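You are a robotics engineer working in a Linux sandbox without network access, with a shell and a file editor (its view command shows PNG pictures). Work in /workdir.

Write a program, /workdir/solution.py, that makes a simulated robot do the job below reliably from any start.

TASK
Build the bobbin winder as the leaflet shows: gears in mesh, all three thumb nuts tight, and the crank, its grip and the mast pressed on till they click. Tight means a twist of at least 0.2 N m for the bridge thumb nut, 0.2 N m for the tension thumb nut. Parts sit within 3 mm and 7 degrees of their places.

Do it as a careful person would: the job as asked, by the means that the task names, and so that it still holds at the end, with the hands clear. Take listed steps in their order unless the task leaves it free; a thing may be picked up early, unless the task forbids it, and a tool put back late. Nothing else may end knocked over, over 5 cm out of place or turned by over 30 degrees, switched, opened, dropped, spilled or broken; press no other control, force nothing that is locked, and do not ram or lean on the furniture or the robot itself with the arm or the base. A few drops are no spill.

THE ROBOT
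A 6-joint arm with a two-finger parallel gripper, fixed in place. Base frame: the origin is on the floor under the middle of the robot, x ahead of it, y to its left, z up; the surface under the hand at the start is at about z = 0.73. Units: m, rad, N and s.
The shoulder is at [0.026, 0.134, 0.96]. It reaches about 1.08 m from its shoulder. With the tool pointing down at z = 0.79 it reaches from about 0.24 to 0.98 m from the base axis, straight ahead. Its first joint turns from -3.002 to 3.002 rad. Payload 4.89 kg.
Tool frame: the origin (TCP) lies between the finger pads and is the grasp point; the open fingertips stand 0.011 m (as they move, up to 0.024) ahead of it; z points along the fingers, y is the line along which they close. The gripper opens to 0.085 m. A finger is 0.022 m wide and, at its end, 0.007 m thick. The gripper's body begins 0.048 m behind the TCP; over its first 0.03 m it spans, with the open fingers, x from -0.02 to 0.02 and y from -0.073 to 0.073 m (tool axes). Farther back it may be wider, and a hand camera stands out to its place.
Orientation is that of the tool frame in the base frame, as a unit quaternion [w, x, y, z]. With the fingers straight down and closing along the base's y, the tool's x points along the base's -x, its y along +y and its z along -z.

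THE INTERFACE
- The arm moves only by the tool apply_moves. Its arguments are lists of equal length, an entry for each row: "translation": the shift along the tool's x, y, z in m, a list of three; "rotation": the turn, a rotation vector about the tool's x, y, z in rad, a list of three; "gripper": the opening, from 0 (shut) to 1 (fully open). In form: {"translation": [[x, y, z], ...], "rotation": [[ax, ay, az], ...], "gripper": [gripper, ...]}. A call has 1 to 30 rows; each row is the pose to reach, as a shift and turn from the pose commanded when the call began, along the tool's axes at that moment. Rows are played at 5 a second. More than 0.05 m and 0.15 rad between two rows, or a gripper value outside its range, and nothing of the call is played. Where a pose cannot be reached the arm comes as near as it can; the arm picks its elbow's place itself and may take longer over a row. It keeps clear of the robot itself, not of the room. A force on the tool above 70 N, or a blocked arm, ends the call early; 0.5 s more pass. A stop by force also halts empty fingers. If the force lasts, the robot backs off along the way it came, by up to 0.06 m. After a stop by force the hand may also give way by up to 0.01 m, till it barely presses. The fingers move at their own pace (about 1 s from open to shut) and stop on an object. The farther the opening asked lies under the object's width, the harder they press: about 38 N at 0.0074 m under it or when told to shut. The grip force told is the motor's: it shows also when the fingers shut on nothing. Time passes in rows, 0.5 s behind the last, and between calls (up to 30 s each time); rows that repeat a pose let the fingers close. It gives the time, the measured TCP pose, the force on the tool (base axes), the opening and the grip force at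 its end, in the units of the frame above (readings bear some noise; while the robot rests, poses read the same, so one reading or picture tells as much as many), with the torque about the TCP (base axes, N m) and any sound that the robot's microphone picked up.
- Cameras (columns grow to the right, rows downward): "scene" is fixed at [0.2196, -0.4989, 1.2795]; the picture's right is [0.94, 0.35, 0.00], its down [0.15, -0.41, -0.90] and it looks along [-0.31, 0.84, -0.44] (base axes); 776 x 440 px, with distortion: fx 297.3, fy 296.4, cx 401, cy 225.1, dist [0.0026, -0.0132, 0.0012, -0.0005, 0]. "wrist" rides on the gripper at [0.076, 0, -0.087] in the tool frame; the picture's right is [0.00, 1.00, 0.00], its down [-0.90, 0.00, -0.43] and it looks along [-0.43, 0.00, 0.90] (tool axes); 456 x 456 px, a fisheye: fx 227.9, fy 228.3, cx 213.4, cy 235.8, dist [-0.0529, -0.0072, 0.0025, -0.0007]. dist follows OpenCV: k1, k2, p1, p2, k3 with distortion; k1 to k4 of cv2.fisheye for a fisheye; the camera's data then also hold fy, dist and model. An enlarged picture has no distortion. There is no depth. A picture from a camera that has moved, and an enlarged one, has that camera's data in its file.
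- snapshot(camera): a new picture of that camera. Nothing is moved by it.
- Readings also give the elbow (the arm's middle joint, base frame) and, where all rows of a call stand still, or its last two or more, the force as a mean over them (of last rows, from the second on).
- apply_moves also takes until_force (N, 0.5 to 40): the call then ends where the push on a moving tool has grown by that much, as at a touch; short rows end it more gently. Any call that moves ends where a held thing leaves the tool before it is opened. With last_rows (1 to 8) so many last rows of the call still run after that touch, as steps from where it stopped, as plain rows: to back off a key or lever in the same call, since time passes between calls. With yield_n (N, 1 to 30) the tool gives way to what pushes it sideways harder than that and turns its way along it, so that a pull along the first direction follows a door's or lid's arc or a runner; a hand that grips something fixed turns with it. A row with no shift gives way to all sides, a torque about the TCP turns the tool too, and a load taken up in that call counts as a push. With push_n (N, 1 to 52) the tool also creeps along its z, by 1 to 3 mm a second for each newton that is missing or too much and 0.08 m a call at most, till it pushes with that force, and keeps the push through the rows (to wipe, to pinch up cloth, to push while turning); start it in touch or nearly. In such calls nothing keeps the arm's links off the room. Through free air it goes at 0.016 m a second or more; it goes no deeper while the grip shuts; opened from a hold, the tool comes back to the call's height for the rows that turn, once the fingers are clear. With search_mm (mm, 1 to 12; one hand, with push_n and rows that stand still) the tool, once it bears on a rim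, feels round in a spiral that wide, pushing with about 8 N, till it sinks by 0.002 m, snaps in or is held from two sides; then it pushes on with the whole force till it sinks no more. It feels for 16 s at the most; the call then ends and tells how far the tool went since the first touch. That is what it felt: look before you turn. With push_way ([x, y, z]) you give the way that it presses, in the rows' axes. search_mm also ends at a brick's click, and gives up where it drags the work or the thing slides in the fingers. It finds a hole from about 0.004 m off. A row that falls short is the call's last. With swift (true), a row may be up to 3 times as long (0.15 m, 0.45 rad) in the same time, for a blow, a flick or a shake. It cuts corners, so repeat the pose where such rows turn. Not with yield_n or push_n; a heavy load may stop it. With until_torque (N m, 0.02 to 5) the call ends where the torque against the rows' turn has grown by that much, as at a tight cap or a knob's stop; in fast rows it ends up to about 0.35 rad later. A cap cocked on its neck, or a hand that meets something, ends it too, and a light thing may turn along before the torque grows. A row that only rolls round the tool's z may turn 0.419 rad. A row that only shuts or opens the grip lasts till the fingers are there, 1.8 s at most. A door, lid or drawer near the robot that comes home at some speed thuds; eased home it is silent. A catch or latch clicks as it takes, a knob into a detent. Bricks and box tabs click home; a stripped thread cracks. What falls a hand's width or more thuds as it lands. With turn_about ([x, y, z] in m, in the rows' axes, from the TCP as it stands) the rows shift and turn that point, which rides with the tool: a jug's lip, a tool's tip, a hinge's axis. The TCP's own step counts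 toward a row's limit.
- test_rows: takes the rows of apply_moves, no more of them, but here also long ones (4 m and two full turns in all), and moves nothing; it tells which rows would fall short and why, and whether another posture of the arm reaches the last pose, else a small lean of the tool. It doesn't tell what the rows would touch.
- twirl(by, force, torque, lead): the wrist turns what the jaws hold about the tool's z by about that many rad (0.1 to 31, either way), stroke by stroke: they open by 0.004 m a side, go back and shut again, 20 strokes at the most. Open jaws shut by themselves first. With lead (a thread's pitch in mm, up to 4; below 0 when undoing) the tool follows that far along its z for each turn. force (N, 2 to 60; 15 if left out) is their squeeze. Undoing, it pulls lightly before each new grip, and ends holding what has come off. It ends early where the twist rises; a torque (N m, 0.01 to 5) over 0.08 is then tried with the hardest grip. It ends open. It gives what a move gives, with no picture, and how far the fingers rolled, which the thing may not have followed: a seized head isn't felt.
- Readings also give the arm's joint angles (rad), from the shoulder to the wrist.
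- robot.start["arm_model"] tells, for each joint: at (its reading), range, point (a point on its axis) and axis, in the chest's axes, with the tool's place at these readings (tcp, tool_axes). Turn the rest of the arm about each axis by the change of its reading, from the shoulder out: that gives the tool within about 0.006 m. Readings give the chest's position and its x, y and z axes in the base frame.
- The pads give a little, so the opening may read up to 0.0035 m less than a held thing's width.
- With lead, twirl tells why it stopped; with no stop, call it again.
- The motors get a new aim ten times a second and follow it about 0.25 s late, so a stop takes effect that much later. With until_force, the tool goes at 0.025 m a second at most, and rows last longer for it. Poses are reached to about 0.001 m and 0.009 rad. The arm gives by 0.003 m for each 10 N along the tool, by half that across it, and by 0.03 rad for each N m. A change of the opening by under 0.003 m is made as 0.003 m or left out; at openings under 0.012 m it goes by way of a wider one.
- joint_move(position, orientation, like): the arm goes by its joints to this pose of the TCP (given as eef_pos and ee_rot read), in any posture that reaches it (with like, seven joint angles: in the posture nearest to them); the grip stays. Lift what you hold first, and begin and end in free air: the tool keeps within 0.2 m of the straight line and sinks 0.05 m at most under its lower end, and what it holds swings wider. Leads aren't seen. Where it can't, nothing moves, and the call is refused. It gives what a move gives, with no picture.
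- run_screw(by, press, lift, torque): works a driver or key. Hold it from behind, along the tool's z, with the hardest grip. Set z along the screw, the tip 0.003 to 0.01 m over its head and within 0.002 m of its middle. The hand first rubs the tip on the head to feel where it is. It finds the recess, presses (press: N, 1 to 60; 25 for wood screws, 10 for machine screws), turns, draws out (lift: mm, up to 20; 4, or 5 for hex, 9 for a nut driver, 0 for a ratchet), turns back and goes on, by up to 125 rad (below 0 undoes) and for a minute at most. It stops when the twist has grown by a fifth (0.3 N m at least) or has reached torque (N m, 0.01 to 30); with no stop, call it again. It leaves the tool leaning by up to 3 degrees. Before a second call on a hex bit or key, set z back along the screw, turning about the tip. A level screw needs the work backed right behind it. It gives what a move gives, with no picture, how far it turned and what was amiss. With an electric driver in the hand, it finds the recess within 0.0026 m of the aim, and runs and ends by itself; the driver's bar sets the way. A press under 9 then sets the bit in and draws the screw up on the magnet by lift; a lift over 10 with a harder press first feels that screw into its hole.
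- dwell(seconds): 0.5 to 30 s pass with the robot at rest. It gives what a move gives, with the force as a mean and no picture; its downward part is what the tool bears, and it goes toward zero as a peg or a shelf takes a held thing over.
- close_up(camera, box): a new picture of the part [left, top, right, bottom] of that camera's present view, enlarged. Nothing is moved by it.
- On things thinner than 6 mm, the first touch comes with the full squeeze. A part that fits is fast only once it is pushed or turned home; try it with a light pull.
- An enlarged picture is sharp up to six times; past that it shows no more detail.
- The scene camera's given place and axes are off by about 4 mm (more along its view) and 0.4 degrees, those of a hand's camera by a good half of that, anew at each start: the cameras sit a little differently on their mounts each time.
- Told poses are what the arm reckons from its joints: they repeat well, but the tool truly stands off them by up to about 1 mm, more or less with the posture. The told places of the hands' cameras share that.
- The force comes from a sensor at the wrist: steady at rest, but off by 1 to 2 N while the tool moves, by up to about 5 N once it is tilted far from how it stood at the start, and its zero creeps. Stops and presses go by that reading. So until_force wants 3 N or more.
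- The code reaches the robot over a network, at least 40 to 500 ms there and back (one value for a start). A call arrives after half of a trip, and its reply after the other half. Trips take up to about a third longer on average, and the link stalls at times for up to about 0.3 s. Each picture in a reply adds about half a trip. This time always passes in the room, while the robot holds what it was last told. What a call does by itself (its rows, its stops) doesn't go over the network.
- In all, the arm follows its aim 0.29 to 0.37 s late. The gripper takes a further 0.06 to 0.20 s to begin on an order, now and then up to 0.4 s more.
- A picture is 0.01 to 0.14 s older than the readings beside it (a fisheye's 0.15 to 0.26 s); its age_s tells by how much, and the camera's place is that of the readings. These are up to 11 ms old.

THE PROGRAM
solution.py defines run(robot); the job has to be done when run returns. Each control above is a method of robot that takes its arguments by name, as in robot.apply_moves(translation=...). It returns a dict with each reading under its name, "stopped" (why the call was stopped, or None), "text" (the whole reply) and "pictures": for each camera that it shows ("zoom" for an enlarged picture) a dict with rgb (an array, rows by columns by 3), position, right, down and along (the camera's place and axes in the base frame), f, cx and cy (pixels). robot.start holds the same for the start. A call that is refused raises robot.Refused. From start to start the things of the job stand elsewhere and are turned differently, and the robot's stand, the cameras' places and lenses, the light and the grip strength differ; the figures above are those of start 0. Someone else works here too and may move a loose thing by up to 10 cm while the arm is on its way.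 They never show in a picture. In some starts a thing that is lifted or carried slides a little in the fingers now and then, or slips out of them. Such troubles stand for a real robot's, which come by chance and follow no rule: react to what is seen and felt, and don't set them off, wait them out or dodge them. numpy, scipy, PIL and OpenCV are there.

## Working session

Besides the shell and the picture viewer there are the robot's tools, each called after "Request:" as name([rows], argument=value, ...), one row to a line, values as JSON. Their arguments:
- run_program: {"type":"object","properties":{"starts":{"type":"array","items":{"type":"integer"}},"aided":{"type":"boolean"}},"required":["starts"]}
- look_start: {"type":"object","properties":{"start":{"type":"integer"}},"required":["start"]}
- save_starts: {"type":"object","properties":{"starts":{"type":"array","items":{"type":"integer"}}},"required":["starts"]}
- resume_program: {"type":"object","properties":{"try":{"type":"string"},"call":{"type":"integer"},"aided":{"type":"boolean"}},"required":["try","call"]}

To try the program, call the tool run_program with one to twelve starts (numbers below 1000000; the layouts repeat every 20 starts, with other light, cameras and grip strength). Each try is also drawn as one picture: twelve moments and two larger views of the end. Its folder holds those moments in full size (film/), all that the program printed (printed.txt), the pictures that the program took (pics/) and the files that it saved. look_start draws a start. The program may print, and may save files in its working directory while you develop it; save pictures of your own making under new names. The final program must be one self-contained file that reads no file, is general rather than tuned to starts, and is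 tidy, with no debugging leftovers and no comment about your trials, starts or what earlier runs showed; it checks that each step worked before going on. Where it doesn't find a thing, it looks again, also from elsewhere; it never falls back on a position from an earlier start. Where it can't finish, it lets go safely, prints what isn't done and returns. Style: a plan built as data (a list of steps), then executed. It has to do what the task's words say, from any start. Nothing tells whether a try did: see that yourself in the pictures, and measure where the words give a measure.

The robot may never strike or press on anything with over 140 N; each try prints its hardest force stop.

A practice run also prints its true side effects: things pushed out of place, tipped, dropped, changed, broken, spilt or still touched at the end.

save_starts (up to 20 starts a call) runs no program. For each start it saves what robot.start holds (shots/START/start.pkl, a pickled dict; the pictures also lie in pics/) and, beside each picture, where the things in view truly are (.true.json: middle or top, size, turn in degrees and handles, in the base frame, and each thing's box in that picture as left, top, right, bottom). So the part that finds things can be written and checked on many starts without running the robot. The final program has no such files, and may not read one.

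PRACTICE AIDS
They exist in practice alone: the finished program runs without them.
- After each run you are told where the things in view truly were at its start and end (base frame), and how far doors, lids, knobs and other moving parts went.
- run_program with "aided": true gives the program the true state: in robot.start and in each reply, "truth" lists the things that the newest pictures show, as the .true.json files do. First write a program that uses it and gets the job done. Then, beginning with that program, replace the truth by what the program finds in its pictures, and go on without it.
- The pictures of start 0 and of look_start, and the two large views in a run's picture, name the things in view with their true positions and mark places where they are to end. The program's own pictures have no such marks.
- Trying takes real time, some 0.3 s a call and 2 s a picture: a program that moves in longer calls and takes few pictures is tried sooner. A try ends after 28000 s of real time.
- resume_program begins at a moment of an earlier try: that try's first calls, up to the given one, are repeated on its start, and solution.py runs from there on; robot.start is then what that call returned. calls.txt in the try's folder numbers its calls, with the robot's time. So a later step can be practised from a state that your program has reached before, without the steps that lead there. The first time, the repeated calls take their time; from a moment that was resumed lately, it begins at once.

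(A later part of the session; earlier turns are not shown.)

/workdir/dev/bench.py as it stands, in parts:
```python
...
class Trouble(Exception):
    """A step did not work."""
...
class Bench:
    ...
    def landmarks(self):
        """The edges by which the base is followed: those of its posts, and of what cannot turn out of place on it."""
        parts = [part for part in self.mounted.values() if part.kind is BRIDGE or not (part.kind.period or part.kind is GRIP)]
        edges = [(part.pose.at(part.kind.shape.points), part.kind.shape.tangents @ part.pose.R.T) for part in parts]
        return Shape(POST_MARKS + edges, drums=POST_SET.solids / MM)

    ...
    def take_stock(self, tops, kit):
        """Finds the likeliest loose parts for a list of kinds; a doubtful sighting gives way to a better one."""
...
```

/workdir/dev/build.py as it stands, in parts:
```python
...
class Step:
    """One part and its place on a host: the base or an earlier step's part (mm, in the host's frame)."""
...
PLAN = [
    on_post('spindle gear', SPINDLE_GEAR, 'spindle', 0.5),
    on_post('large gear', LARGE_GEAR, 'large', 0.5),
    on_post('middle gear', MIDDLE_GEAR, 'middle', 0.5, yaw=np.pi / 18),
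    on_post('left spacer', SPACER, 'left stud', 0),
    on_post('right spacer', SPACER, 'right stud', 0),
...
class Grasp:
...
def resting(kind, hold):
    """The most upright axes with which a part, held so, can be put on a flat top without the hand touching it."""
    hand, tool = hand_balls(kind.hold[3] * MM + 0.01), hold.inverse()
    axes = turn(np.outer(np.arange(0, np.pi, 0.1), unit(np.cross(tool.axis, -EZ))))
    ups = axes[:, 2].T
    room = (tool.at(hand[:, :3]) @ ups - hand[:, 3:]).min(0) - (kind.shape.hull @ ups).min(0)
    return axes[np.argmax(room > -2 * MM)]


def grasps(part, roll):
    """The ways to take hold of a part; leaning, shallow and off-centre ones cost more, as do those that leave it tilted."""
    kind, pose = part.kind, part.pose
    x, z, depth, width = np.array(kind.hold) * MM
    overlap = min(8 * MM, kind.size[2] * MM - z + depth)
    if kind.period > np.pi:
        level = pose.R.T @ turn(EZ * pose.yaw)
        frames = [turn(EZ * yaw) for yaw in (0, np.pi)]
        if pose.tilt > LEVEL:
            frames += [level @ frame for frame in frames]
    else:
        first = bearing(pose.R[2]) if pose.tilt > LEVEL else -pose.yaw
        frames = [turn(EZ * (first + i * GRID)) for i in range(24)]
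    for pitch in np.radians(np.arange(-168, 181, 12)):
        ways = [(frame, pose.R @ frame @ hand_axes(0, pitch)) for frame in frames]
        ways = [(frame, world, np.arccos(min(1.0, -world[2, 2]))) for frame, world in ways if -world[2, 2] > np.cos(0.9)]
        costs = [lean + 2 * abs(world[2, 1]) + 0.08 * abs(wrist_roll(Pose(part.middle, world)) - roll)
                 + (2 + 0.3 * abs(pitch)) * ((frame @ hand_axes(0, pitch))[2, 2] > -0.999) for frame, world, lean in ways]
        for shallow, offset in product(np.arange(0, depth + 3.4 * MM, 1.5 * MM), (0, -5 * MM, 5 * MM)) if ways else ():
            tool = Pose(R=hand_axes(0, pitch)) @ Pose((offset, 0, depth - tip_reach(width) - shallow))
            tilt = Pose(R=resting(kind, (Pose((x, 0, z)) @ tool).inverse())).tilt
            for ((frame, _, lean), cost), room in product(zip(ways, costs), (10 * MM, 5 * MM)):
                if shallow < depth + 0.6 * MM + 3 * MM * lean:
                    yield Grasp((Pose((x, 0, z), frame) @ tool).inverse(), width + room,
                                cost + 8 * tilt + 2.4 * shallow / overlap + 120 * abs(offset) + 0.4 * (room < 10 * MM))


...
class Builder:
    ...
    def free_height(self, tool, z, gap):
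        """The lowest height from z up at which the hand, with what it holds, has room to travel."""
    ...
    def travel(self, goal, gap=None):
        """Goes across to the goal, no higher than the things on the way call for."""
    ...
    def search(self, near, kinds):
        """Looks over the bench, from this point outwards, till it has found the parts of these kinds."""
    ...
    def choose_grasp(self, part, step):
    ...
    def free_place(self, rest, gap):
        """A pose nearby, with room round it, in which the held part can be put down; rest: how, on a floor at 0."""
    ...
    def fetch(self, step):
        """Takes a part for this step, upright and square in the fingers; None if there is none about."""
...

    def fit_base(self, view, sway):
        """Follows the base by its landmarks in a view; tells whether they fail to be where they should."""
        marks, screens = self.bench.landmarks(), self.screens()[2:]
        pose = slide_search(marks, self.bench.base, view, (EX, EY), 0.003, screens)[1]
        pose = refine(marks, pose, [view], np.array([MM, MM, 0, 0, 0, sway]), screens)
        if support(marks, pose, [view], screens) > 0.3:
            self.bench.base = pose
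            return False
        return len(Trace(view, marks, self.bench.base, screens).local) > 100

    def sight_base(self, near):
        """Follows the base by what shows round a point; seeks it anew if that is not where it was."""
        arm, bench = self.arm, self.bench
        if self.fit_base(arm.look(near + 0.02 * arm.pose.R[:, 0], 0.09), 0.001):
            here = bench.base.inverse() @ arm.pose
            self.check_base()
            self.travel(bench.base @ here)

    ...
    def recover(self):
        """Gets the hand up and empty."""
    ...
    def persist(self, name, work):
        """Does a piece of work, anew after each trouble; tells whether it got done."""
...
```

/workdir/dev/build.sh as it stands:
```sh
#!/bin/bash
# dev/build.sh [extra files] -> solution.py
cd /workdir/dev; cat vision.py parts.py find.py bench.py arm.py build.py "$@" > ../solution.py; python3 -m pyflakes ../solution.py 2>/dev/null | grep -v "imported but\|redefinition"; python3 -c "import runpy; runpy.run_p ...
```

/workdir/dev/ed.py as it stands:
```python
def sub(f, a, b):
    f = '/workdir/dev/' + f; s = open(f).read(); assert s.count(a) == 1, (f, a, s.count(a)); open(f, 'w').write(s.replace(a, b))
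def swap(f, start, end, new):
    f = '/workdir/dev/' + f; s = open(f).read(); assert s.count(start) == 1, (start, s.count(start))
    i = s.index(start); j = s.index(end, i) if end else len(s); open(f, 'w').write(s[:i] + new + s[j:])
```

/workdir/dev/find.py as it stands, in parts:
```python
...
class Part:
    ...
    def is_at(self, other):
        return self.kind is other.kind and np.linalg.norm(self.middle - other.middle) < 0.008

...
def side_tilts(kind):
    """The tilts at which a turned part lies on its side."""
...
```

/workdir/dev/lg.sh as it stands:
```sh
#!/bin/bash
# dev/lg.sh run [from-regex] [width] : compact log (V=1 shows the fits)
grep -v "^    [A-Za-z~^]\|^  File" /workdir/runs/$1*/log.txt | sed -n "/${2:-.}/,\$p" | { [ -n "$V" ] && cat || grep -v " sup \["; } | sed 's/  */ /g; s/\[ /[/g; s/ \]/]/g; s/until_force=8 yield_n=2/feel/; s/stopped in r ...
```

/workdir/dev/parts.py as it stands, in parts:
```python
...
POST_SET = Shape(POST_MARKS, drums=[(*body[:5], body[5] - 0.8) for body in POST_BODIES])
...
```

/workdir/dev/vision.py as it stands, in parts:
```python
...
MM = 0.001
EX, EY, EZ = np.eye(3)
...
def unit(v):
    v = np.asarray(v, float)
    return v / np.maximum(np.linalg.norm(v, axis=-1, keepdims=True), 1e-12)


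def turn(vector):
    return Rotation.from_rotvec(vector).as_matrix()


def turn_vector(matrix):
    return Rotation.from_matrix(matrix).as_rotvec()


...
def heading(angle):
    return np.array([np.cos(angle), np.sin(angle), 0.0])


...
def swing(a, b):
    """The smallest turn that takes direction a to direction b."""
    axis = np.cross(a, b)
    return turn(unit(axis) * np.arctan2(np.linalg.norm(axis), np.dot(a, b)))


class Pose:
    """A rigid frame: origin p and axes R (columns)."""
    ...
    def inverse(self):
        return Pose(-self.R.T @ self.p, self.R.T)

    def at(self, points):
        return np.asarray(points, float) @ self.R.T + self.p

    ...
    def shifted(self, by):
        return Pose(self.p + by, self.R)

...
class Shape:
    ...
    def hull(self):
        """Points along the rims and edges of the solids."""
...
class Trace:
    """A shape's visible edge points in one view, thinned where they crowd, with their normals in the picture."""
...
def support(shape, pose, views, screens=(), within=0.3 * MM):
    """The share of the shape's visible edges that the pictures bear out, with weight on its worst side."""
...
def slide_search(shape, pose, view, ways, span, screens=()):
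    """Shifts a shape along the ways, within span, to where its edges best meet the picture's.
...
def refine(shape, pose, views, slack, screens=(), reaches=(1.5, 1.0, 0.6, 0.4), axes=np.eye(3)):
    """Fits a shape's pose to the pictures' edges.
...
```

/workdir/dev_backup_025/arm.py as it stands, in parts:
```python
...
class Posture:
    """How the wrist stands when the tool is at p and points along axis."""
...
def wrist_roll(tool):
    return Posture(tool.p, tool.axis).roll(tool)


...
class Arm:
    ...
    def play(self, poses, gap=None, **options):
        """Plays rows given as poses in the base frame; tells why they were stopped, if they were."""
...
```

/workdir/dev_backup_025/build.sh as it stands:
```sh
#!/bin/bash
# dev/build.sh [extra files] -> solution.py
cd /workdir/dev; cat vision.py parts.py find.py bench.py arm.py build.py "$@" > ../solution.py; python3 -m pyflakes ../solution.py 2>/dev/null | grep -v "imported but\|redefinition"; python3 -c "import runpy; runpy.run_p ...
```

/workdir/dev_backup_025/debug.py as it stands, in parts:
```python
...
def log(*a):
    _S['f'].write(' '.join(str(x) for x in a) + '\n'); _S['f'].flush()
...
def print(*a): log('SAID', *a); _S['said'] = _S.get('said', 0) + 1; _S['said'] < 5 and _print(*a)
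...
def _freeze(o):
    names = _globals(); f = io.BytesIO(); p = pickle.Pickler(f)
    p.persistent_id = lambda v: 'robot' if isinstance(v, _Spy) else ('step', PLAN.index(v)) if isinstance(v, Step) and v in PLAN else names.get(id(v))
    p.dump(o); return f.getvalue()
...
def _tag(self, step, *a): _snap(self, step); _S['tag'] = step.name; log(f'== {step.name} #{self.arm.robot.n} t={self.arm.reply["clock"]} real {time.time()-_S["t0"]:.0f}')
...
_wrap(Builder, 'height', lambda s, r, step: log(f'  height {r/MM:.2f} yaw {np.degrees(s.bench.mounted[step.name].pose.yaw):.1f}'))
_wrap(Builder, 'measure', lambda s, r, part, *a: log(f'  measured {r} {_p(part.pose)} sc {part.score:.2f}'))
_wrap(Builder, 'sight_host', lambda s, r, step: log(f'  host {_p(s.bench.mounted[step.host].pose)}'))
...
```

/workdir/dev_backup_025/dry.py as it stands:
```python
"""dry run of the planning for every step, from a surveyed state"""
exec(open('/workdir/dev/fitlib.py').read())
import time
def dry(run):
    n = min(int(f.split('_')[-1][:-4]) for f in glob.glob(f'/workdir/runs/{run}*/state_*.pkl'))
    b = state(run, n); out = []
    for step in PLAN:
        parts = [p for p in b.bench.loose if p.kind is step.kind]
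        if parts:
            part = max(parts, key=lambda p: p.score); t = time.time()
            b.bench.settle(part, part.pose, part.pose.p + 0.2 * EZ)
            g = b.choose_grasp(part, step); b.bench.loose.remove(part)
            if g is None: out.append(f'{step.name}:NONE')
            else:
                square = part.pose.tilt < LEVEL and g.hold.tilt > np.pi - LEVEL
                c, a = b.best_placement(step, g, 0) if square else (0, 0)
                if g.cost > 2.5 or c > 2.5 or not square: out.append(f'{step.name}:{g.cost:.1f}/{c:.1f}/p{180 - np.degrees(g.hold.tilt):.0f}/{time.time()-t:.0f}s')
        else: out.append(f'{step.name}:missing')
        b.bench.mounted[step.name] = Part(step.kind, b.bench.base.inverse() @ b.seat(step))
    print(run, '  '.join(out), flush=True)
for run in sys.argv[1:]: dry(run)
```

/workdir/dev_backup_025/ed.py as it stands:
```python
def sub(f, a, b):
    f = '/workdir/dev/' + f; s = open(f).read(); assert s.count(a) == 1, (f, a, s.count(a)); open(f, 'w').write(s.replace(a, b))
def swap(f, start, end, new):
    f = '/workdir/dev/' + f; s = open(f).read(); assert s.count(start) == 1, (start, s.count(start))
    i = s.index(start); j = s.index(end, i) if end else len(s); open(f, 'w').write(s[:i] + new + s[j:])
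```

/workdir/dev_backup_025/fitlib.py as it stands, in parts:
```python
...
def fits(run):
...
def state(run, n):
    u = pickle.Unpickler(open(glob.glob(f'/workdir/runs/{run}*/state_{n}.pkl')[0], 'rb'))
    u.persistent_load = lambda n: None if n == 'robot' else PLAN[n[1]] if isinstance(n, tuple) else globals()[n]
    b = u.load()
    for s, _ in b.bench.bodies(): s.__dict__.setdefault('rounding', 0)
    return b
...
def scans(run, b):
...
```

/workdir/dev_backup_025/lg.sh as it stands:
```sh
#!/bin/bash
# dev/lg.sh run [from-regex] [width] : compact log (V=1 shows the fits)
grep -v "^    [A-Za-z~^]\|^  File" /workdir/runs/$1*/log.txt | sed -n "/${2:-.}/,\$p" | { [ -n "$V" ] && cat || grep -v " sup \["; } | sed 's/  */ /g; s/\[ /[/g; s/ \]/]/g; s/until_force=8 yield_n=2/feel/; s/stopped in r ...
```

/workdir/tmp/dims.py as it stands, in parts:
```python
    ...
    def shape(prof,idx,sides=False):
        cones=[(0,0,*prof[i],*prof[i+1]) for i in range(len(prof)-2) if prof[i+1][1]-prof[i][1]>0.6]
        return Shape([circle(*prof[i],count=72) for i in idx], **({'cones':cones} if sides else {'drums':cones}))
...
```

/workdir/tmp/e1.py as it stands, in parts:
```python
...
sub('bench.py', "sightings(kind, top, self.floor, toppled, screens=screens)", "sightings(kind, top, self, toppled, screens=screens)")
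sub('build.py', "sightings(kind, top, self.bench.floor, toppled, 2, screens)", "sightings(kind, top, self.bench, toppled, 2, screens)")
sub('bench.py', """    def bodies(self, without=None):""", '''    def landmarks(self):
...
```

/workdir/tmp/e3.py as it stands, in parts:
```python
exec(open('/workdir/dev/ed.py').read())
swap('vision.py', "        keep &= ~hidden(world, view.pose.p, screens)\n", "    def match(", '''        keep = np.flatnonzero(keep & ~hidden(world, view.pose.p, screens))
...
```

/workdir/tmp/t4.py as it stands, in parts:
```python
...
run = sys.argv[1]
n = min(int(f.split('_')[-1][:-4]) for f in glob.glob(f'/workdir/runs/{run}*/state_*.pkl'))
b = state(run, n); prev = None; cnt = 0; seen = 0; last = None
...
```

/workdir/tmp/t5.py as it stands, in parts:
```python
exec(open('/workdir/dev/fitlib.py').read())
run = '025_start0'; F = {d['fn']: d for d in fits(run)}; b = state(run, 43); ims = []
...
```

```bash
cd /workdir && V=1 dev/lg.sh 024_start39 "== middle gear" 150 | head -8;  V=1 dev/lg.sh 024_start39 . 150 | grep -B3 -A3 "o028"; V=1 dev/lg.sh 024_start43 . 150 | grep -B3 -A6 "o016"
```

```text
== middle gear #73 t=148.7 real 154
 locate o027 d [-0.04 0.16 -0.] rot [-0. -0. 0.02] sup [0.01] z 737.0
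 grasp [753.5 286.19 737.] yaw 4.7 tilt 0.0 sc 0.87 cost 0.07 gap 25 pitch 0 roll 1.36 [0. 0. 36.45]
 measure o028 d [-0.01 -0. 0.12] rot [-0.13 0.15 -0.01] sup [0.76, 0.75] z 737.4
 measure o030 d [-0.01 0.18 0.02] rot [0. -0. -0.1] sup [0.67, 0.73] z 737.0
 measure o032 d [0.05 0.12 0.02] rot [0. -0. -0.09] sup [0.67, 0.73] z 737.0
 measured True [753.49 286.37 737.02] yaw 4.6 tilt 0.0 sc 0.78
 #79 t 163.1 z 773.5 gap 14.8 gf 36.8 F [0.4 0.2 0.8] Tz -0.01 
== middle gear #73 t=148.7 real 154
 locate o027 d [-0.04 0.16 -0.] rot [-0. -0. 0.02] sup [0.01] z 737.0
 grasp [753.5 286.19 737.] yaw 4.7 tilt 0.0 sc 0.87 cost 0.07 gap 25 pitch 0 roll 1.36 [0. 0. 36.45]
 measure o028 d [-0.01 -0. 0.12] rot [-0.13 0.15 -0.01] sup [0.76, 0.75] z 737.4
 measure o030 d [-0.01 0.18 0.02] rot [0. -0. -0.1] sup [0.67, 0.73] z 737.0
 measure o032 d [0.05 0.12 0.02] rot [0. -0. -0.09] sup [0.67, 0.73] z 737.0
 measured True [753.49 286.37 737.02] yaw 4.6 tilt 0.0 sc 0.78
== large gear #58 t=96.4 real 117
 locate o015 d [-0.29 -0.15 -0.] rot [-0. -0. 1.] sup [0.02] z 737.0
 grasp [656.18 265.65 737.] yaw 25.8 tilt 0.2 sc 0.68 cost 0.07 gap 31 pitch 0 roll 1.62 [0. 0. 36.76]
 measure o016 d [-0.08 -0.15 0.23] rot [-0.94 0.46 0.17] sup [0.63, 0.62] z 737.1
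 measure o018 d [-0.08 -0. -0.] rot [0. 0.01 0.03] sup [0.58, 0.62] z 737.0
 measure o020 d [0.02 0.14 -0.] rot [0. 0.01 -0.13] sup [0.58, 0.62] z 737.0
 measured True [656.1 265.64 737.] yaw 25.9 tilt 0.0 sc 0.68
 #64 t 109.9 z 773.3 gap 19.4 gf 40.4 F [-0.2 0.4 0.2] Tz 0.0 
 fit o022 d [-0.05 -0.25 -0.] rot [0.03 0. 0.08] sup [0.66] z 737.0
 held [-0.59 0.17 36.31] tilt 0.3 yaw -100.7 sc 0.66
```

```bash
cd /workdir && cat > tmp/t6.py <<'E'
exec(open('/workdir/dev/fitlib.py').read())
for run in sys.argv[1:]:
    ns = sorted(int(f.split('_')[-1][:-4]) for f in glob.glob(f'/workdir/runs/{run}*/state_*.pkl'))
    b = state(run, ns[-1]); full = dict(b.bench.mounted); names = [s.name for s in PLAN]; row = []
    for d in fits(run):
        if d['who'] != 'sight_base': continue
        b.bench.mounted = {k: v for k, v in full.items() if names.index(k) < names.index(d['tag'])}
        marks, v, sc = b.bench.landmarks(), d['views'][0], d['screens']
        res = []
        for off in (0, 0.006):
            st = d['out'].shifted(off * heading(1.0))
            p = slide_search(marks, st, v, (EX, EY), 0.003, sc)[1]; p = refine(marks, p, [v], np.array([MM, MM, 0, 0, 0, MM]), sc)
            res.append((support(marks, p, [v], sc), np.linalg.norm((p.inverse() @ v.pose).p - (d['out'].inverse() @ v.pose).p) / MM))
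        row.append(f"{d['tag'][:7]} {support(POST_SET, d['out'], [v], sc):.2f}>{res[0][0]:.2f}/{res[1][0]:.2f} d{res[0][1]:.1f} n{len(Trace(v, marks, d['out'], sc).local)}")
    print(run, ' | '.join(row[6:]))
E
python3 tmp/t6.py 025_start5 024_start36 024_start48
```

```text
025_start5 left th 0.90>0.60/0.51 d0.1 n235 | right t 0.53>0.58/0.58 d0.8 n159 | right t 0.44>0.62/0.28 d1.0 n146 | right t 0.04>0.34/0.17 d2.4 n196 | crank 0.45>0.48/0.48 d0.5 n571 | crank 0.51>0.36/0.19 d1.0 n400 | crank g 0.51>0.48/0.48 d0.3 n493 | crank g 0.00>0.55/0.55 d1.3 n169 | felt 0.57>0.31/0.31 d0.4 n244 | lower d 0.46>0.59/0.59 d0.2 n221 | upper d 0.25>0.59/0.59 d0.4 n199 | tension 0.94>0.44/0.44 d0.4 n447 | cone ho 0.90>0.24/0.24 d0.7 n315 | thread  0.58>0.42/0.42 d0.4 n866 | thread  0.67>0.30/0.11 d0.5 n656 | bobbin 0.34>0.47/0.30 d1.6 n722 | bobbin 0.39>0.42/0.41 d0.7 n268 | bobbin 0.84>0.38/0.35 d0.6 n635 | bobbin 0.68>0.34/0.12 d0.7 n599 | bobbin 0.46>0.50/0.50 d0.2 n780 | bobbin 0.42>0.49/0.48 d0.2 n999 | bobbin 0.47>0.49/0.49 d0.2 n1015 | thread  0.81>0.33/0.33 d0.5 n388
024_start36 left th 0.67>0.61/0.61 d0.1 n234 | right t 0.00>0.48/0.48 d0.6 n143 | crank 0.61>0.63/0.63 d0.2 n600 | crank 0.00>0.48/0.34 d0.1 n264 | crank g 0.53>0.52/0.53 d0.5 n301 | crank g 0.38>0.54/0.55 d0.1 n260 | crank g 0.20>0.56/0.56 d2.2 n409 | crank g 0.19>0.43/0.43 d2.5 n355 | felt 0.82>0.53/0.53 d0.2 n249 | lower d 0.91>0.53/0.53 d0.1 n399 | upper d 0.92>0.59/0.59 d0.3 n308 | spring 0.69>0.46/0.46 d0.3 n441 | tension 0.79>0.52/0.52 d0.1 n575 | cone ho 0.44>0.39/0.12 d0.2 n353 | thread  0.50>0.52/0.52 d0.1 n974 | thread  0.62>0.50/0.50 d0.2 n281 | bobbin 0.67>0.60/0.60 d0.1 n867 | bobbin 0.51>0.53/0.52 d0.5 n266 | thread  0.70>0.47/0.47 d0.0 n470
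024_start48 left th 0.53>0.61/0.61 d0.1 n239 | right t 0.07>0.50/0.50 d2.0 n165 | crank 0.52>0.72/0.72 d0.0 n547 | crank 0.71>0.60/0.60 d0.1 n372 | crank g 0.49>0.58/0.59 d0.1 n503 | crank g 0.32>0.37/0.38 d0.1 n165 | crank g 0.00>0.65/0.65 d1.3 n182 | crank g 0.48>0.61/0.60 d0.3 n271 | felt 0.71>0.61/0.61 d0.2 n223 | lower d 0.77>0.54/0.54 d0.8 n335 | upper d 0.86>0.67/0.67 d0.2 n168 | spring 0.82>0.50/0.50 d0.1 n457 | tension 0.77>0.53/0.53 d0.1 n509 | cone ho 0.61>0.49/0.48 d0.1 n487 | thread  0.71>0.63/0.63 d0.2 n930 | thread  0.54>0.55/0.55 d0.4 n361 | bobbin 0.75>0.70/0.70 d0.7 n998 | bobbin 0.73>0.55/0.55 d0.1 n690 | thread  0.70>0.51/0.51 d0.9 n618
```

```bash
cd /workdir && cat > tmp/e4.py <<'E'
exec(open('/workdir/dev/ed.py').read())
swap('build.py', "    def fit_base(", "    def sight_base(", '''    def fit_base(self, view, sway):
        """Follows the base by its landmarks in a view, then more finely by its posts; tells whether it is lost."""
        bench, lost = self.bench, True
        for marks, span in ((bench.landmarks(), 0.004), (POST_SET, 0.0015)):
            screens = self.screens()[2:]
            pose = slide_search(marks, bench.base, view, (EX, EY), span, screens)[1]
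            pose = refine(marks, pose, [view], np.array([MM, MM, 0, 0, 0, sway]), screens)
            if support(marks, pose, [view], screens) > 0.35:
                bench.base, lost = pose, False
        return lost and len(Trace(view, bench.landmarks(), bench.base, screens).local) > 100

''')
E
python3 tmp/e4.py; cat > tmp/t7.py <<'E'
exec(open('/workdir/dev/fitlib.py').read())
import time
for run in sys.argv[1:]:
    n = min(int(f.split('_')[-1][:-4]) for f in glob.glob(f'/workdir/runs/{run}*/state_*.pkl'))
    b = state(run, n); old = b.bench.loose; b.bench.loose = []; t = time.time()
    tops = [s for k, s in scans(run, b) if k < n]
    b.bench.take_stock(tops[:2], [s.kind for s in PLAN])
    diff = [f'{p.kind.name} {p.score:.2f} {(p.middle / MM).round()}' for p in b.bench.loose if not any(p.is_at(o) for o in old)]
    print(run, len(b.bench.loose), f'{time.time() - t:.0f}s', 'weak:', [f'{p.kind.name} {p.score:.2f}^{np.degrees(p.pose.tilt):.0f}' for p in b.bench.loose if p.score < .42], 'new:', diff, flush=True)
E
(python3 tmp/t7.py 025_start0 025_start1 025_start2 025_start3 025_start4 025_start5 024_start52 > tmp/a.txt 2>&1 &  python3 tmp/t7.py 024_start35 024_start36 024_start37 024_start38 024_start39 024_start43 024_start48 > tmp/b.txt 2>&1; wait); cat tmp/a.txt tmp/b.txt
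```

```text
025_start0 19 31s weak: ['crank grip 0.30^88'] new: []
025_start1 19 29s weak: [] new: ['brass thumb nut 0.57 [123. 533. 739.]']
025_start2 19 30s weak: ['crank grip 0.28^84'] new: []
025_start3 19 23s weak: [] new: []
025_start4 19 30s weak: ['crank grip 0.36^88'] new: []
025_start5 19 34s weak: [] new: []
024_start52 19 33s weak: [] new: []
024_start35 19 104s weak: [] new: []
024_start36 19 15s weak: ['thread cone 0.36^2'] new: []
024_start37 19 108s weak: ['spacer 0.40^25', 'spacer 0.39^0'] new: []
024_start38 19 14s weak: ['crank grip 0.40^97'] new: []
024_start39 19 67s weak: ['crank grip 0.35^49'] new: ['spacer 0.67 [286. 505. 735.]']
024_start43 19 14s weak: ['crank 0.40^7'] new: []
024_start48 19 20s weak: ['crank 0.40^3', 'thread cone 0.33^2', 'crank grip 0.38^93'] new: []
```

```bash
cd /workdir && (python3 dev/dry.py 025_start0 025_start1 025_start2 025_start3 > tmp/a.txt 2>&1 & python3 dev/dry.py 025_start4 025_start5 024_start37 024_start39 > tmp/b.txt 2>&1; wait); cat tmp/a.txt tmp/b.txt
cat > dev/juggle.py <<'E'


# ---- practice only: takes parts, lets them go on the way to their posts, and takes them again
_KINDS = ['left thumb nut', 'tension thumb nut', 'spring', 'spindle gear', 'middle gear', 'left spacer', 'crank grip', 'bobbin', 'thread mast', 'felt', 'lower disc', 'crank', 'thread cone', 'cone holder']
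def _truth(self, name):
    r = self.arm.robot.snapshot(camera='wrist')
    if 'truth' not in r: return ''
    t = min(r['truth'], key=lambda t: np.linalg.norm(np.array(t.get('centre', [9, 9, 9])) - self.arm.pose.at([0, 0, 0.02])))
    return f"{t['name']} tilt {t.get('tilt')}"
def _execute(self, plan):
    self.wanted = [step.kind for step in plan]
    rng = np.random.default_rng(int(self.arm.robot.start['pictures']['scene']['rgb'].sum()))
    if not self.persist('survey', self.survey): return plan
    names = [_KINDS[0], _KINDS[1], _KINDS[2]] + list(rng.permutation(_KINDS[3:])[:6])
    for name in names:
        step = next(s for s in plan if s.name == name)
        step = Step(step.name, step.kind, 'base', (0, 0, 0), 0)
        _tag(self, step)
        def take():
            if not self.fetch(step): raise Trouble('not found')
        others = self.bench.stock(step.kind)[1:]
        for again in range(2):
            if not self.persist(name, take):
                log('GAVE UP', name); self.persist('recover', self.recover); break
            log(f'  TAKEN {name} t={self.arm.reply["clock"]}', _truth(self, name))
            if again:
                self.persist('down', self.set_down); break
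            goal = self.bench.base.at([rng.uniform(-0.12, 0.12), rng.uniform(-0.16, 0.16), 0])
            low = self.arm.pose.p[2] - (self.arm.pose @ self.held.pose).p[2]
            tool = Pose((*goal[:2], 0.775 + low + rng.uniform(0, 0.04)), self.arm.pose.R)
            try:
                tool = Posture(tool.p, -EZ).tool(wrist_roll(self.arm.pose))
                tool = Pose((*tool.p[:2], self.free_height(tool, tool.p[2], None)), tool.R)
                self.travel(tool)
                way = heading(rng.uniform(0, 7)) * 0.012
                self.arm.holds = 0.0
                self.arm.play([self.arm.pose.shifted(way * i + 0.002 * i * EZ) for i in range(1, 4)], step.kind.hold[3] * MM + 0.012)
            except Trouble as t: log('SAID', t)
            log(f'  DROPPED at {self.arm.pose.p / MM}')
            self.arm.holds = 0.0; self.recover()
            self.search(self.last_seen[step.kind], [step.kind])
            stock = self.bench.stock(step.kind)
            if len(stock) > 1:
                far = max(stock, key=lambda p: np.linalg.norm(p.middle - goal)); far.score = min(far.score, 0.31)
                min(stock, key=lambda p: np.linalg.norm(p.middle - goal)).score += 4
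    return []
Builder.execute = _execute
ATTEMPTS = 4
E
sed -i "s/('step', PLAN.index(v)) if isinstance(v, Step) and v in PLAN/('step', PLAN.index(v)) if isinstance(v, Step) and v in PLAN/" dev/debug.py
sed -i "s/_wrap(Builder, 'measure', lambda s, r, part, \*a:/_wrap(Builder, 'measure', lambda s, r, part, *a:/" dev/debug.py
dev/build.sh debug.py juggle.py
```

```text
025_start0 crank grip:5.2/0.0/p72/2s
025_start1 crank grip:4.7/0.0/p48/0s  tension thumb nut:5.3/0.0/p36/2s
025_start2 right thumb nut:3.9/0.0/p36/5s  crank grip:1.7/0.0/p0/0s  spring:3.3/0.0/p12/6s
025_start3 crank:1.1/0.0/p0/0s  crank grip:5.3/0.0/p72/2s
025_start4 right thumb nut:1.8/0.0/p0/0s  crank grip:3.8/0.0/p72/0s
025_start5 crank grip:5.6/0.0/p72/1s
024_start37 left spacer:2.0/0.0/p0/1s  crank grip:5.5/0.0/p72/2s
024_start39 left spacer:1.5/0.0/p0/1s  right spacer:9.1/0.0/p72/1s  left thumb nut:3.4/0.0/p24/1s  crank grip:3.4/0.0/p72/0s  thread cone:2.5/0.0/p12/0s
```

```bash
cd /workdir && cat > tmp/e5.py <<'E'
exec(open('/workdir/dev/ed.py').read())
sub('build.py', """            for ((frame, _, lean), cost), room in product(zip(ways, costs), (10 * MM, 5 * MM)):
                if shallow < depth + 0.6 * MM + 3 * MM * lean:
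                    yield Grasp((Pose((x, 0, z), frame) @ tool).inverse(), width + room,
                                cost + 8 * tilt + 2.4 * shallow / overlap + 120 * abs(offset) + 0.4 * (room < 10 * MM))
""", """            awkward = 8 * tilt + 5 * max(0, abs(pitch) - tilt - 1) + 2.4 * shallow / overlap + 120 * abs(offset)
            for ((frame, _, lean), cost), room in product(zip(ways, costs), (10 * MM, 5 * MM)):
                if shallow < depth + 0.6 * MM + 3 * MM * lean:
                    yield Grasp((Pose((x, 0, z), frame) @ tool).inverse(), width + room, cost + awkward + 0.4 * (room < 10 * MM))
""")
E
python3 tmp/e5.py; python3 dev/dry.py 025_start0 024_start39; cat > tmp/t8.py <<'E'
exec(open('/workdir/dev/fitlib.py').read())
import time
b = state('025_start4', 43) if glob.glob('/workdir/runs/025_start4/state_43.pkl') else None
b.mishaps = np.zeros((0, 3)); spot = b.bench.trays[0].pose.p; b.bench.loose = []
for step in PLAN:
    k = step.kind
    if k.period > np.pi or step.name.startswith(('right', 'upper', 'tension')): continue
    for tilt in side_tilts(k) + [np.pi] * k.headstand:
        R = turn(heading(0.3) * tilt); part = Part(k, Pose(spot - (k.shape.hull @ R[2]).min() * EZ, R)); b.bench.loose = [part]; t = time.time()
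        g = b.choose_grasp(part, step)
        if g is None: print(k.name, round(np.degrees(tilt)), 'NONE'); continue
        axes = resting(k, g.hold); hull = k.shape.hull @ axes.T; b.held = Part(k, g.hold); b.bench.loose = []; b.arm.pose = part.pose @ g.hold.inverse()
        try: b.free_place(Pose(-np.r_[hull[:, :2].mean(0), hull[:, 2].min()], axes), k.hold[3] * MM + .01); ok = 'ok'
        except Trouble: ok = 'NO PLACE'
        b.held = None
        print(k.name, round(np.degrees(tilt)), f'cost {g.cost:.1f} pitch {180 - np.degrees(g.hold.tilt):.0f} rest {np.degrees(Pose(R=axes).tilt):.0f}', g.hold.at(np.array([0, 0, k.hold[1]]) * MM).round(4) / MM, ok, f'{time.time() - t:.0f}s')
E
python3 tmp/t8.py
```

```text
025_start0 crank grip:6.0/0.0/p60/3s
024_start39 left spacer:1.5/0.0/p0/1s  right spacer:9.1/0.0/p72/1s  left thumb nut:3.4/0.0/p24/1s  crank grip:4.4/0.0/p60/1s  thread cone:2.5/0.0/p12/0s
spindle gear 113 cost 5.6 pitch 72 rest 0 [ 0. -0. 21.] ok 0s
spindle gear 90 cost 3.3 pitch 60 rest 0 [-0.  0. 21.] ok 0s
large gear 128 cost 6.2 pitch 84 rest 11 [ 0.  -0.  16.8] ok 0s
middle gear 138 cost 9.5 pitch 96 rest 23 [ 5.  -0.  19.9] ok 0s
middle gear 90 cost 3.1 pitch 48 rest 0 [ 0.  -0.  19.9] ok 0s
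middle gear 180 cost 14.7 pitch 180 rest 0 [-0.  -0.  21.4] NO PLACE 3s
spacer 90 cost 5.2 pitch 60 rest 0 [-0.   0.  23.4] ok 0s
black thumb nut 90 cost 3.4 pitch 60 rest 0 [ 0.   0.  19.5] ok 0s
black thumb nut 180 cost 15.1 pitch 180 rest 0 [-0.  0. 21.] NO PLACE 3s
crank grip 95 cost 4.4 pitch 60 rest 0 [ 5.  -0.  17.7] ok 0s
crank grip 83 cost 4.0 pitch 60 rest 0 [-0.  -0.  17.7] ok 0s
spring 90 cost 5.6 pitch 60 rest 0 [ 0.  0. 25.] ok 1s
cone holder 118 cost 5.4 pitch 72 rest 0 [ 0.   0.  17.3] ok 0s
thread cone 96 cost 3.4 pitch 48 rest 0 [ 0.  -0.  14.3] ok 0s
bobbin 90 cost 4.9 pitch 48 rest 0 [-0.   0.  23.8] ok 0s
thread mast 91 cost 8.8 pitch 72 rest 0 [ 5. -0. 25.] ok 6s
```

```bash
cd /workdir && cat > tmp/e6.py <<'E'
exec(open('/workdir/dev/ed.py').read())
sub('build.py', "    axes = turn(np.outer(np.arange(0, np.pi, 0.1), unit(np.cross(tool.axis, -EZ))))\n", "    axes = turn(np.outer(np.linspace(0, 1, 25), turn_vector(swing(tool.axis, -EZ))))\n")
sub('build.py', "    return axes[np.argmax(room > -2 * MM)]", "    return axes[np.argmax(room >= min(-2 * MM, room[-1]))]")
sub('build.py', "np.arange(-168, 181, 12)", "np.arange(-168, 169, 12)")
E
python3 tmp/e6.py; python3 tmp/t8.py | grep "180\|mast"; dev/build.sh debug.py juggle.py
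```

```text
middle gear 180 cost 17.3 pitch 144 rest 72 [ 5.  -0.  22.9] ok 5s
black thumb nut 180 cost 18.1 pitch 144 rest 78 [ 5. -0. 24.] ok 5s
thread mast 91 cost 8.8 pitch 72 rest 0 [ 5. -0. 25.] ok 6s
```

Request:
run_program(starts=[6,7,8,9], aided=true)

```text
start 6: the program ran to its end; ended at 4609 s after 1244 calls; force stops 1, the hardest at 70 N; side effects: none; picture: runs/026_start6/film.png
truly, at the start (base frame, m): winder base middle [0.404, 0.399, 0.765], turned -151.0 degrees; large gear middle [0.707, 0.277, 0.762], turned -47.0 degrees; middle gear middle [0.629, 0.235, 0.748], turned -47.0 degrees; spindle gear middle [0.691, 0.196, 0.755], turned 143.0 degrees; bridge spacer middle [0.59, 0.21, 0.744], turned 46.0 degrees; bridge spacer middle [0.599, 0.166, 0.744], turned -3.0 degrees; gear bridge middle [0.575, 0.275, 0.748], turned 43.0 degrees; bare steel bobbin middle [0.264, 0.647, 0.743], turned -50.0 degrees; tension disc middle [0.161, 0.592, 0.747], turned -45.0 degrees; tension disc middle [0.211, 0.541, 0.747], turned -45.0 degrees; tension felt middle [0.11, 0.643, 0.747], turned -45.0 degrees; tension spring middle [0.156, 0.536, 0.744], turned 111.0 degrees; cone holder middle [0.166, 0.682, 0.753], turned -45.0 degrees; small thread cone middle [0.348, 0.733, 0.769], turned 85.0 degrees; bridge thumb nut middle [0.674, 0.13, 0.744], turned -170.0 degrees; bridge thumb nut middle [0.223, 0.617, 0.744], turned -139.0 degrees
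truly, at the end (base frame, m): winder base middle [0.404, 0.399, 0.765], turned -151.0 degrees; large gear middle [0.707, 0.277, 0.762], turned -47.0 degrees; middle gear middle [0.629, 0.235, 0.748], turned -47.0 degrees; bridge spacer middle [0.59, 0.21, 0.744], turned 46.0 degrees; bridge spacer middle [0.599, 0.166, 0.744], turned -3.0 degrees; gear bridge middle [0.575, 0.275, 0.748], turned 43.0 degrees; bare steel bobbin middle [0.268, 0.631, 0.743], turned -15.0 degrees; tension disc middle [0.161, 0.592, 0.747], turned -45.0 degrees; tension disc middle [0.211, 0.541, 0.747], turned -45.0 degrees; tension spring middle [0.272, 0.456, 0.737], turned 105.0 degrees; cone holder middle [0.423, 0.56, 0.746], turned -83.0 degrees; small thread cone middle [0.338, 0.533, 0.769], turned 45.0 degrees; bridge thumb nut middle [0.379, 0.263, 0.737], turned -149.0 degrees; bridge thumb nut middle [0.223, 0.617, 0.744], turned -139.0 degrees; winder crank middle [0.541, 0.147, 0.75], turned -47.0 degrees; crank grip middle [0.279, 0.438, 0.74], turned 136.0 degrees
crank grip: the fingers did not get hold of the crank grip
crank grip: the crank grip cannot be taken up
crank grip: the crank grip cannot be taken up
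crank grip: the crank grip cannot be taken up

start 7: the program ran to its end; ended at 122 s after 78 calls; force stops 0; side effects: bw nut1 is still touched; picture: runs/026_start7/film.png
truly, at the start (base frame, m): winder base middle [0.457, 0.39, 0.765], turned 68.0 degrees; large gear middle [0.72, 0.253, 0.762], turned 52.0 degrees; middle gear middle [0.659, 0.199, 0.748], turned -44.0 degrees; spindle gear middle [0.751, 0.153, 0.755], turned -32.0 degrees; bridge spacer middle [0.609, 0.162, 0.744], turned -44.0 degrees; bridge spacer middle [0.649, 0.123, 0.744], turned -44.0 degrees; gear bridge middle [0.604, 0.237, 0.748], turned 46.0 degrees; bare steel bobbin middle [0.17, 0.525, 0.743], turned 25.0 degrees; tension disc middle [0.196, 0.556, 0.747], turned -45.0 degrees; tension disc middle [0.247, 0.506, 0.747], turned -45.0 degrees; tension felt middle [0.145, 0.607, 0.747], turned -45.0 degrees; tension spring middle [0.327, 0.597, 0.744], turned 27.0 degrees; cone holder middle [0.25, 0.675, 0.753], turned -3.0 degrees; small thread cone middle [0.409, 0.749, 0.769], turned -2.0 degrees; bridge thumb nut middle [0.695, 0.142, 0.744], turned 136.0 degrees; bridge thumb nut middle [0.26, 0.56, 0.744], turned 73.0 degrees
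truly, at the end (base frame, m): 
rm(np.array(t.get('centre', [9, 9, 9])) - self.arm.pose.at([0, 0, 0.02])))
ValueError: min() iterable argument is empty

start 8: the program ran to its end; ended at 796 s after 480 calls; force stops 0; side effects: bw bobbin is still touched; picture: runs/026_start8/film.png
truly, at the start (base frame, m): winder base middle [0.542, 0.369, 0.765], turned -118.0 degrees; large gear middle [0.858, 0.247, 0.762], turned -72.0 degrees; middle gear middle [0.765, 0.225, 0.748], turned -49.0 degrees; spindle gear middle [0.837, 0.138, 0.755], turned -106.0 degrees; bridge spacer middle [0.585, 0.149, 0.737], turned 25.0 degrees; bridge spacer middle [0.753, 0.175, 0.744], turned 49.0 degrees; gear bridge middle [0.713, 0.266, 0.748], turned 41.0 degrees; bare steel bobbin middle [0.18, 0.595, 0.743], turned 164.0 degrees; tension disc middle [0.302, 0.592, 0.747], turned -45.0 degrees; tension disc middle [0.353, 0.541, 0.747], turned -45.0 degrees; tension felt middle [0.251, 0.643, 0.747], turned -45.0 degrees; tension spring middle [0.346, 0.762, 0.744], turned -90.0 degrees; cone holder middle [0.308, 0.682, 0.753], turned -45.0 degrees; small thread cone middle [0.536, 0.725, 0.769], turned 44.0 degrees; bridge thumb nut middle [0.785, 0.109, 0.744], turned -49.0 degrees; bridge thumb nut middle [0.187, 0.54, 0.74], turned -154.0 degrees
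truly, at the end (base frame, m): 
middle gear: the fingers did not get hold of the middle gear
rm(np.array(t.get('centre', [9, 9, 9])) - self.arm.pose.at([0, 0, 0.02])))
ValueError: min() iterable argument is empty

start 9: the program ran to its end; ended at 1855 s after 1512 calls; force stops 0; side effects: none; picture: runs/026_start9/film.png
truly, at the start (base frame, m): winder base middle [0.41, 0.504, 0.765], turned -28.0 degrees; large gear middle [0.714, 0.276, 0.762], turned 0.0 degrees; middle gear middle [0.6, 0.255, 0.748], turned -47.0 degrees; spindle gear middle [0.644, 0.208, 0.755], turned -47.0 degrees; bridge spacer middle [0.548, 0.22, 0.744], turned -47.0 degrees; bridge spacer middle [0.438, 0.219, 0.744], turned 41.0 degrees; gear bridge middle [0.547, 0.295, 0.748], turned 43.0 degrees; bare steel bobbin middle [0.035, 0.631, 0.743], turned 171.0 degrees; tension disc middle [0.125, 0.627, 0.747], turned -45.0 degrees; tension disc middle [0.176, 0.576, 0.747], turned -45.0 degrees; tension felt middle [0.074, 0.678, 0.747], turned -45.0 degrees; tension spring middle [0.181, 0.853, 0.737], turned 166.0 degrees; cone holder middle [0.131, 0.718, 0.753], turned -45.0 degrees; small thread cone middle [0.317, 0.814, 0.769], turned -71.0 degrees; bridge thumb nut middle [0.602, 0.099, 0.744], turned -141.0 degrees; bridge thumb nut middle [0.103, 0.581, 0.744], turned 108.0 degrees
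truly, at the end (base frame, m): winder base middle [0.41, 0.504, 0.765], turned -28.0 degrees; large gear middle [0.714, 0.276, 0.762], turned 0.0 degrees; middle gear middle [0.6, 0.255, 0.748], turned -47.0 degrees; spindle gear middle [0.644, 0.208, 0.755], turned -47.0 degrees; bridge spacer middle [0.548, 0.22, 0.744], turned -47.0 degrees; bridge spacer middle [0.438, 0.219, 0.744], turned 41.0 degrees; gear bridge middle [0.547, 0.295, 0.748], turned 43.0 degrees; bare steel bobbin middle [0.474, 0.577, 0.74], turned 146.0 degrees; tension disc middle [0.526, 0.579, 0.741], turned -67.0 degrees; tension disc middle [0.136, 0.565, 0.739], turned -61.0 degrees; tension felt middle [0.462, 0.352, 0.732], turned -70.0 degrees; tension spring middle [0.589, 0.452, 0.737], turned -126.0 degrees; cone holder middle [0.131, 0.718, 0.753], turned -45.0 degrees; small thread cone middle [0.317, 0.814, 0.769], turned -71.0 degrees; bridge thumb nut middle [0.575, 0.126, 0.744], turned -153.0 degrees; bridge thumb nut middle [0.529, 0.565, 0.737], turned -137.0 degrees
bobbin: the bobbin cannot be taken up
bobbin: the bobbin cannot be taken up
bobbin: the bobbin cannot be taken up
bobbin: the bobbin cannot be taken up
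```

```bash
cd /workdir && sed -i "s/if 'truth' not in r: return ''/if not r.get('truth'): return ''/" dev/juggle.py && cat > dev/jug.sh <<'E'
#!/bin/bash
for f in /workdir/runs/$1*/log.txt; do echo "## $(basename $(dirname $f))"; awk '
/^== /{n=$0; sub(/ #.*/,"",n); sub(/^== /,"",n); if(cur) print "  " cur ": " substr(msg,1,230); cur=n; msg="" }
/DROPPED/{msg=msg " DROP"}
/TAKEN/{msg=msg " ok(" $NF ")"}
/^SAID/{ m=$0; sub(/^SAID [^:]*: /,"",m); msg=msg " |" substr(m,1,22) "|"}
/GAVE UP/{msg=msg " GAVE UP"}
/DRAGGED/{msg=msg " drag"}
/^stock/{msg=msg "."}
/measured False/{msg=msg "x"}
/NOT LOCATED/{msg=msg "n"}
/measured True/{t=$(NF-2)}
/set down/{msg=msg " sd" int(t)}
END{ print "  " cur ": " substr(msg,1,230)}' $f; done
E
chmod +x dev/jug.sh; dev/jug.sh 026
```

```text
## 026_start6
  left thumb nut:  ok(0) DROP. ok(0) sd0
  tension thumb nut:  sd26 ok(0) DROP. ok(0) sd0
  spring:  ok(0) DROP... ok(0) sd0
  felt:  ok(0) DROP. ok(0) sd0
  crank grip:  |the fingers did not ge| sd90 ok(0) DROP. dragn. drag. drag drag. drag drag |the crank grip cannot |. drag drag. drag drag. drag drag. drag drag |the crank grip cannot |. drag drag. drag drag. drag drag. drag drag |the crank grip
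  thread cone:  ok(0) DROP. sd94 sd6 sd6 sd6 sd5 sd5 sd5 sd5 |the thread cone cannot| sd5 sd5 ok(0) sd0
  spindle gear:  ok(0) DROP. ok(0) sd0
  cone holder:  ok(0) DROP. ok(0) sd0
  bobbin:  sd0 |the fingers did not ge| |the fingers did not ge| sd0 sd0 sd0 sd0 sd0 sd0 sd0 sd0 |the bobbin cannot be t| sd0 sd0 sd0 sd0 sd0 sd0 sd0 sd0 |the bobbin cannot be t| GAVE UP |SAID The bobbin winder|
## 026_start7
  left thumb nut:  ok(0) DROP.x ok(name))) |SAID rm(np.array(t.get|
## 026_start8
  left thumb nut:  ok(0) DROP.xx. ok(180) sd0
  tension thumb nut:  ok(0) DROP.n.. sd92 ok(0) sd0
  spring:  ok(0) DROP. sd86 ok(0) sd0
  thread mast:  ok(0) DROP. ok(0) sd0
  crank grip:  sd90 ok(0) DROP. sd88 ok(180) sd0
  middle gear:  ok(0) DROP... |the fingers did not ge| sd90 ok(0) sd0
  felt:  ok(0) DROP. ok(0) sd0
  lower disc:  ok(0) DROP. ok(180) sd0
  bobbin:  ok(name))) |SAID rm(np.array(t.get|
## 026_start9
  left thumb nut:  ok(0) DROP.xx......... ok(3) sd0
  tension thumb nut:  ok(0) DROP. ok(180) sd0
  spring:  ok(0) DROP. sd80 ok(0) sd0
  crank grip:  sd89 ok(0) DROP. dragn. sd84 ok(0) sd0
  felt:  ok(0) DROP. ok(0) sd0
  bobbin:  ok(0) DROP...xx..x..xx |the bobbin cannot be t|..xx..xx..xx..xx |the bobbin cannot be t|..xx..xx..xx..xx |the bobbin cannot be t|..xx..xx..xx..xx |the bobbin cannot be t| GAVE UP
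  crank:  ok(0) DROP.................. |not found|......... |not found|......... |not found|......... |not found| GAVE UP
  lower disc:  ok(0) DROP........... ok(0) sd0
  thread mast:  ok(0) DROP.... ok(0) sd0 |SAID The bobbin winder|
```

```bash
cd /workdir && grep -h "TAKEN.*tilt 1[0-9][0-9]" runs/026*/log.txt; V=1 dev/lg.sh 026_start8 "DROPPED" 120 | sed -n '1,/TAKEN/p' | grep -v "^ #" | cut -c1-110 | tail -42 | grep -v "measure o" ; echo; V=1 dev/lg.sh 026_start9 "== tension" 120 | sed -n '/DROPPED/,/TAKEN/p' | sed -n '1,/TAKEN/p' | grep -v "^ #"
```

```text
  TAKEN left thumb nut t=133.2 bridge thumb nut tilt 180
  TAKEN crank grip t=525.9 bridge thumb nut tilt 180
  TAKEN lower disc t=768.5 tension disc tilt 180
  TAKEN tension thumb nut t=237.0 bridge thumb nut tilt 180
 DROPPED at [475.3 403. 847.2]
stock [19/19] black thumb nut 0.56^28; crank 0.37; crank grip 0.33^93
 locate o012 d [0.5 -0.16 -0.] rot [-0. -0. -2.88] sup [0.36] z 730.0
 grasp [429.07 422.45 730.] yaw -0.6 tilt 0.2 sc 4.56 cost 0.23 gap 36 pitch 0 roll 0.18 [0. 0. 29.47]
 measured False [428.67 422.5 730.] yaw -0.6 tilt 0.0 sc 0.33
 locate o029 d [0.68 -0.25 -0.] rot [0. -0. 0.1] sup [0.28] z 730.0
 grasp [428.67 423.46 730.] yaw -0.6 tilt 0.0 sc 0.33 cost 0.22 gap 36 pitch 0 roll 0.17 [0. 0. 29.47]
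 measured False [428.6 423.47 730.] yaw -0.6 tilt 0.0 sc 0.29
stock [19/19] black thumb nut 0.31^28; crank 0.37; crank grip 0.33^93
 locate o047 d [0.56 -0.17 -0.] rot [-0. -0. 3.8] sup [0.33] z 730.0
 grasp [428.63 422.65 730.] yaw -7.4 tilt 0.0 sc 0.47 cost 0.22 gap 36 pitch 0 roll 0.17 [0. 0. 29.47]
 measured True [428.66 422.63 730.] yaw -7.4 tilt 0.0 sc 0.32
 fit o064 d [0.32 0.12 0.] rot [0. -0. 0.01] sup [0.2] z 730.0
 held [2.16 -0.09 29.68] tilt 0.3 yaw -127.7 sc 0.20
 TAKEN left thumb nut t=133.2 bridge thumb nut tilt 180

 DROPPED at [470.7 655.8 812.7]
stock [19/19] crank grip 0.43^73
 locate o072 d [-0.05 0.03 -0.] rot [0. 0. 4.78] sup [0.85] z 730.0
 grasp [435.67 640.78 730.] yaw 6.7 tilt 0.2 sc 0.68 cost 1.40 gap 36 pitch 0 roll -0.07 [-5. 0. 29.47]
 measure o073 d [0.06 0. -0.19] rot [0.03 -0.17 -5.98] sup [0.82, 0.48] z 730.8
 measure o075 d [0.09 0.02 0.] rot [0. -0. -3.34] sup [0.84, 0.35] z 730.0
 measure o077 d [0.06 0.01 0.] rot [0. -0. -3.19] sup [0.82, 0.34] z 730.0
 measure o079 d [-0.05 0.03 -0.04] rot [0.59 0.03 -3.84] sup [0.82, 0.48] z 730.8
 measure o081 d [0.16 -0.38 0.23] rot [3.29 0.26 2.03] sup [0.24, 0.24] z 748.2
 measure o083 d [-1.75 -2.69 -0.67] rot [-11.45 7.75 4.73] sup [0.74, 0.45] z 730.8
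 measure o085 d [-5.25 -3.2 -1.21] rot [-16.44 32.36 -6.47] sup [0.83, 0.44] z 730.7
 measure o087 d [-0.44 0.69 -0.73] rot [1.27 5.82 1.77] sup [0.21, 0.24] z 733.3
 measured True [435.78 640.8 730.] yaw 6.7 tilt 0.0 sc 0.61
 fit o089 d [0.29 -0.09 0.] rot [-0. 0.01 3.38] sup [0.62] z 730.0
 held [-4.29 0.09 28.73] tilt 0.1 yaw -138.5 sc 0.62
 TAKEN tension thumb nut t=237.0 bridge thumb nut tilt 180
```

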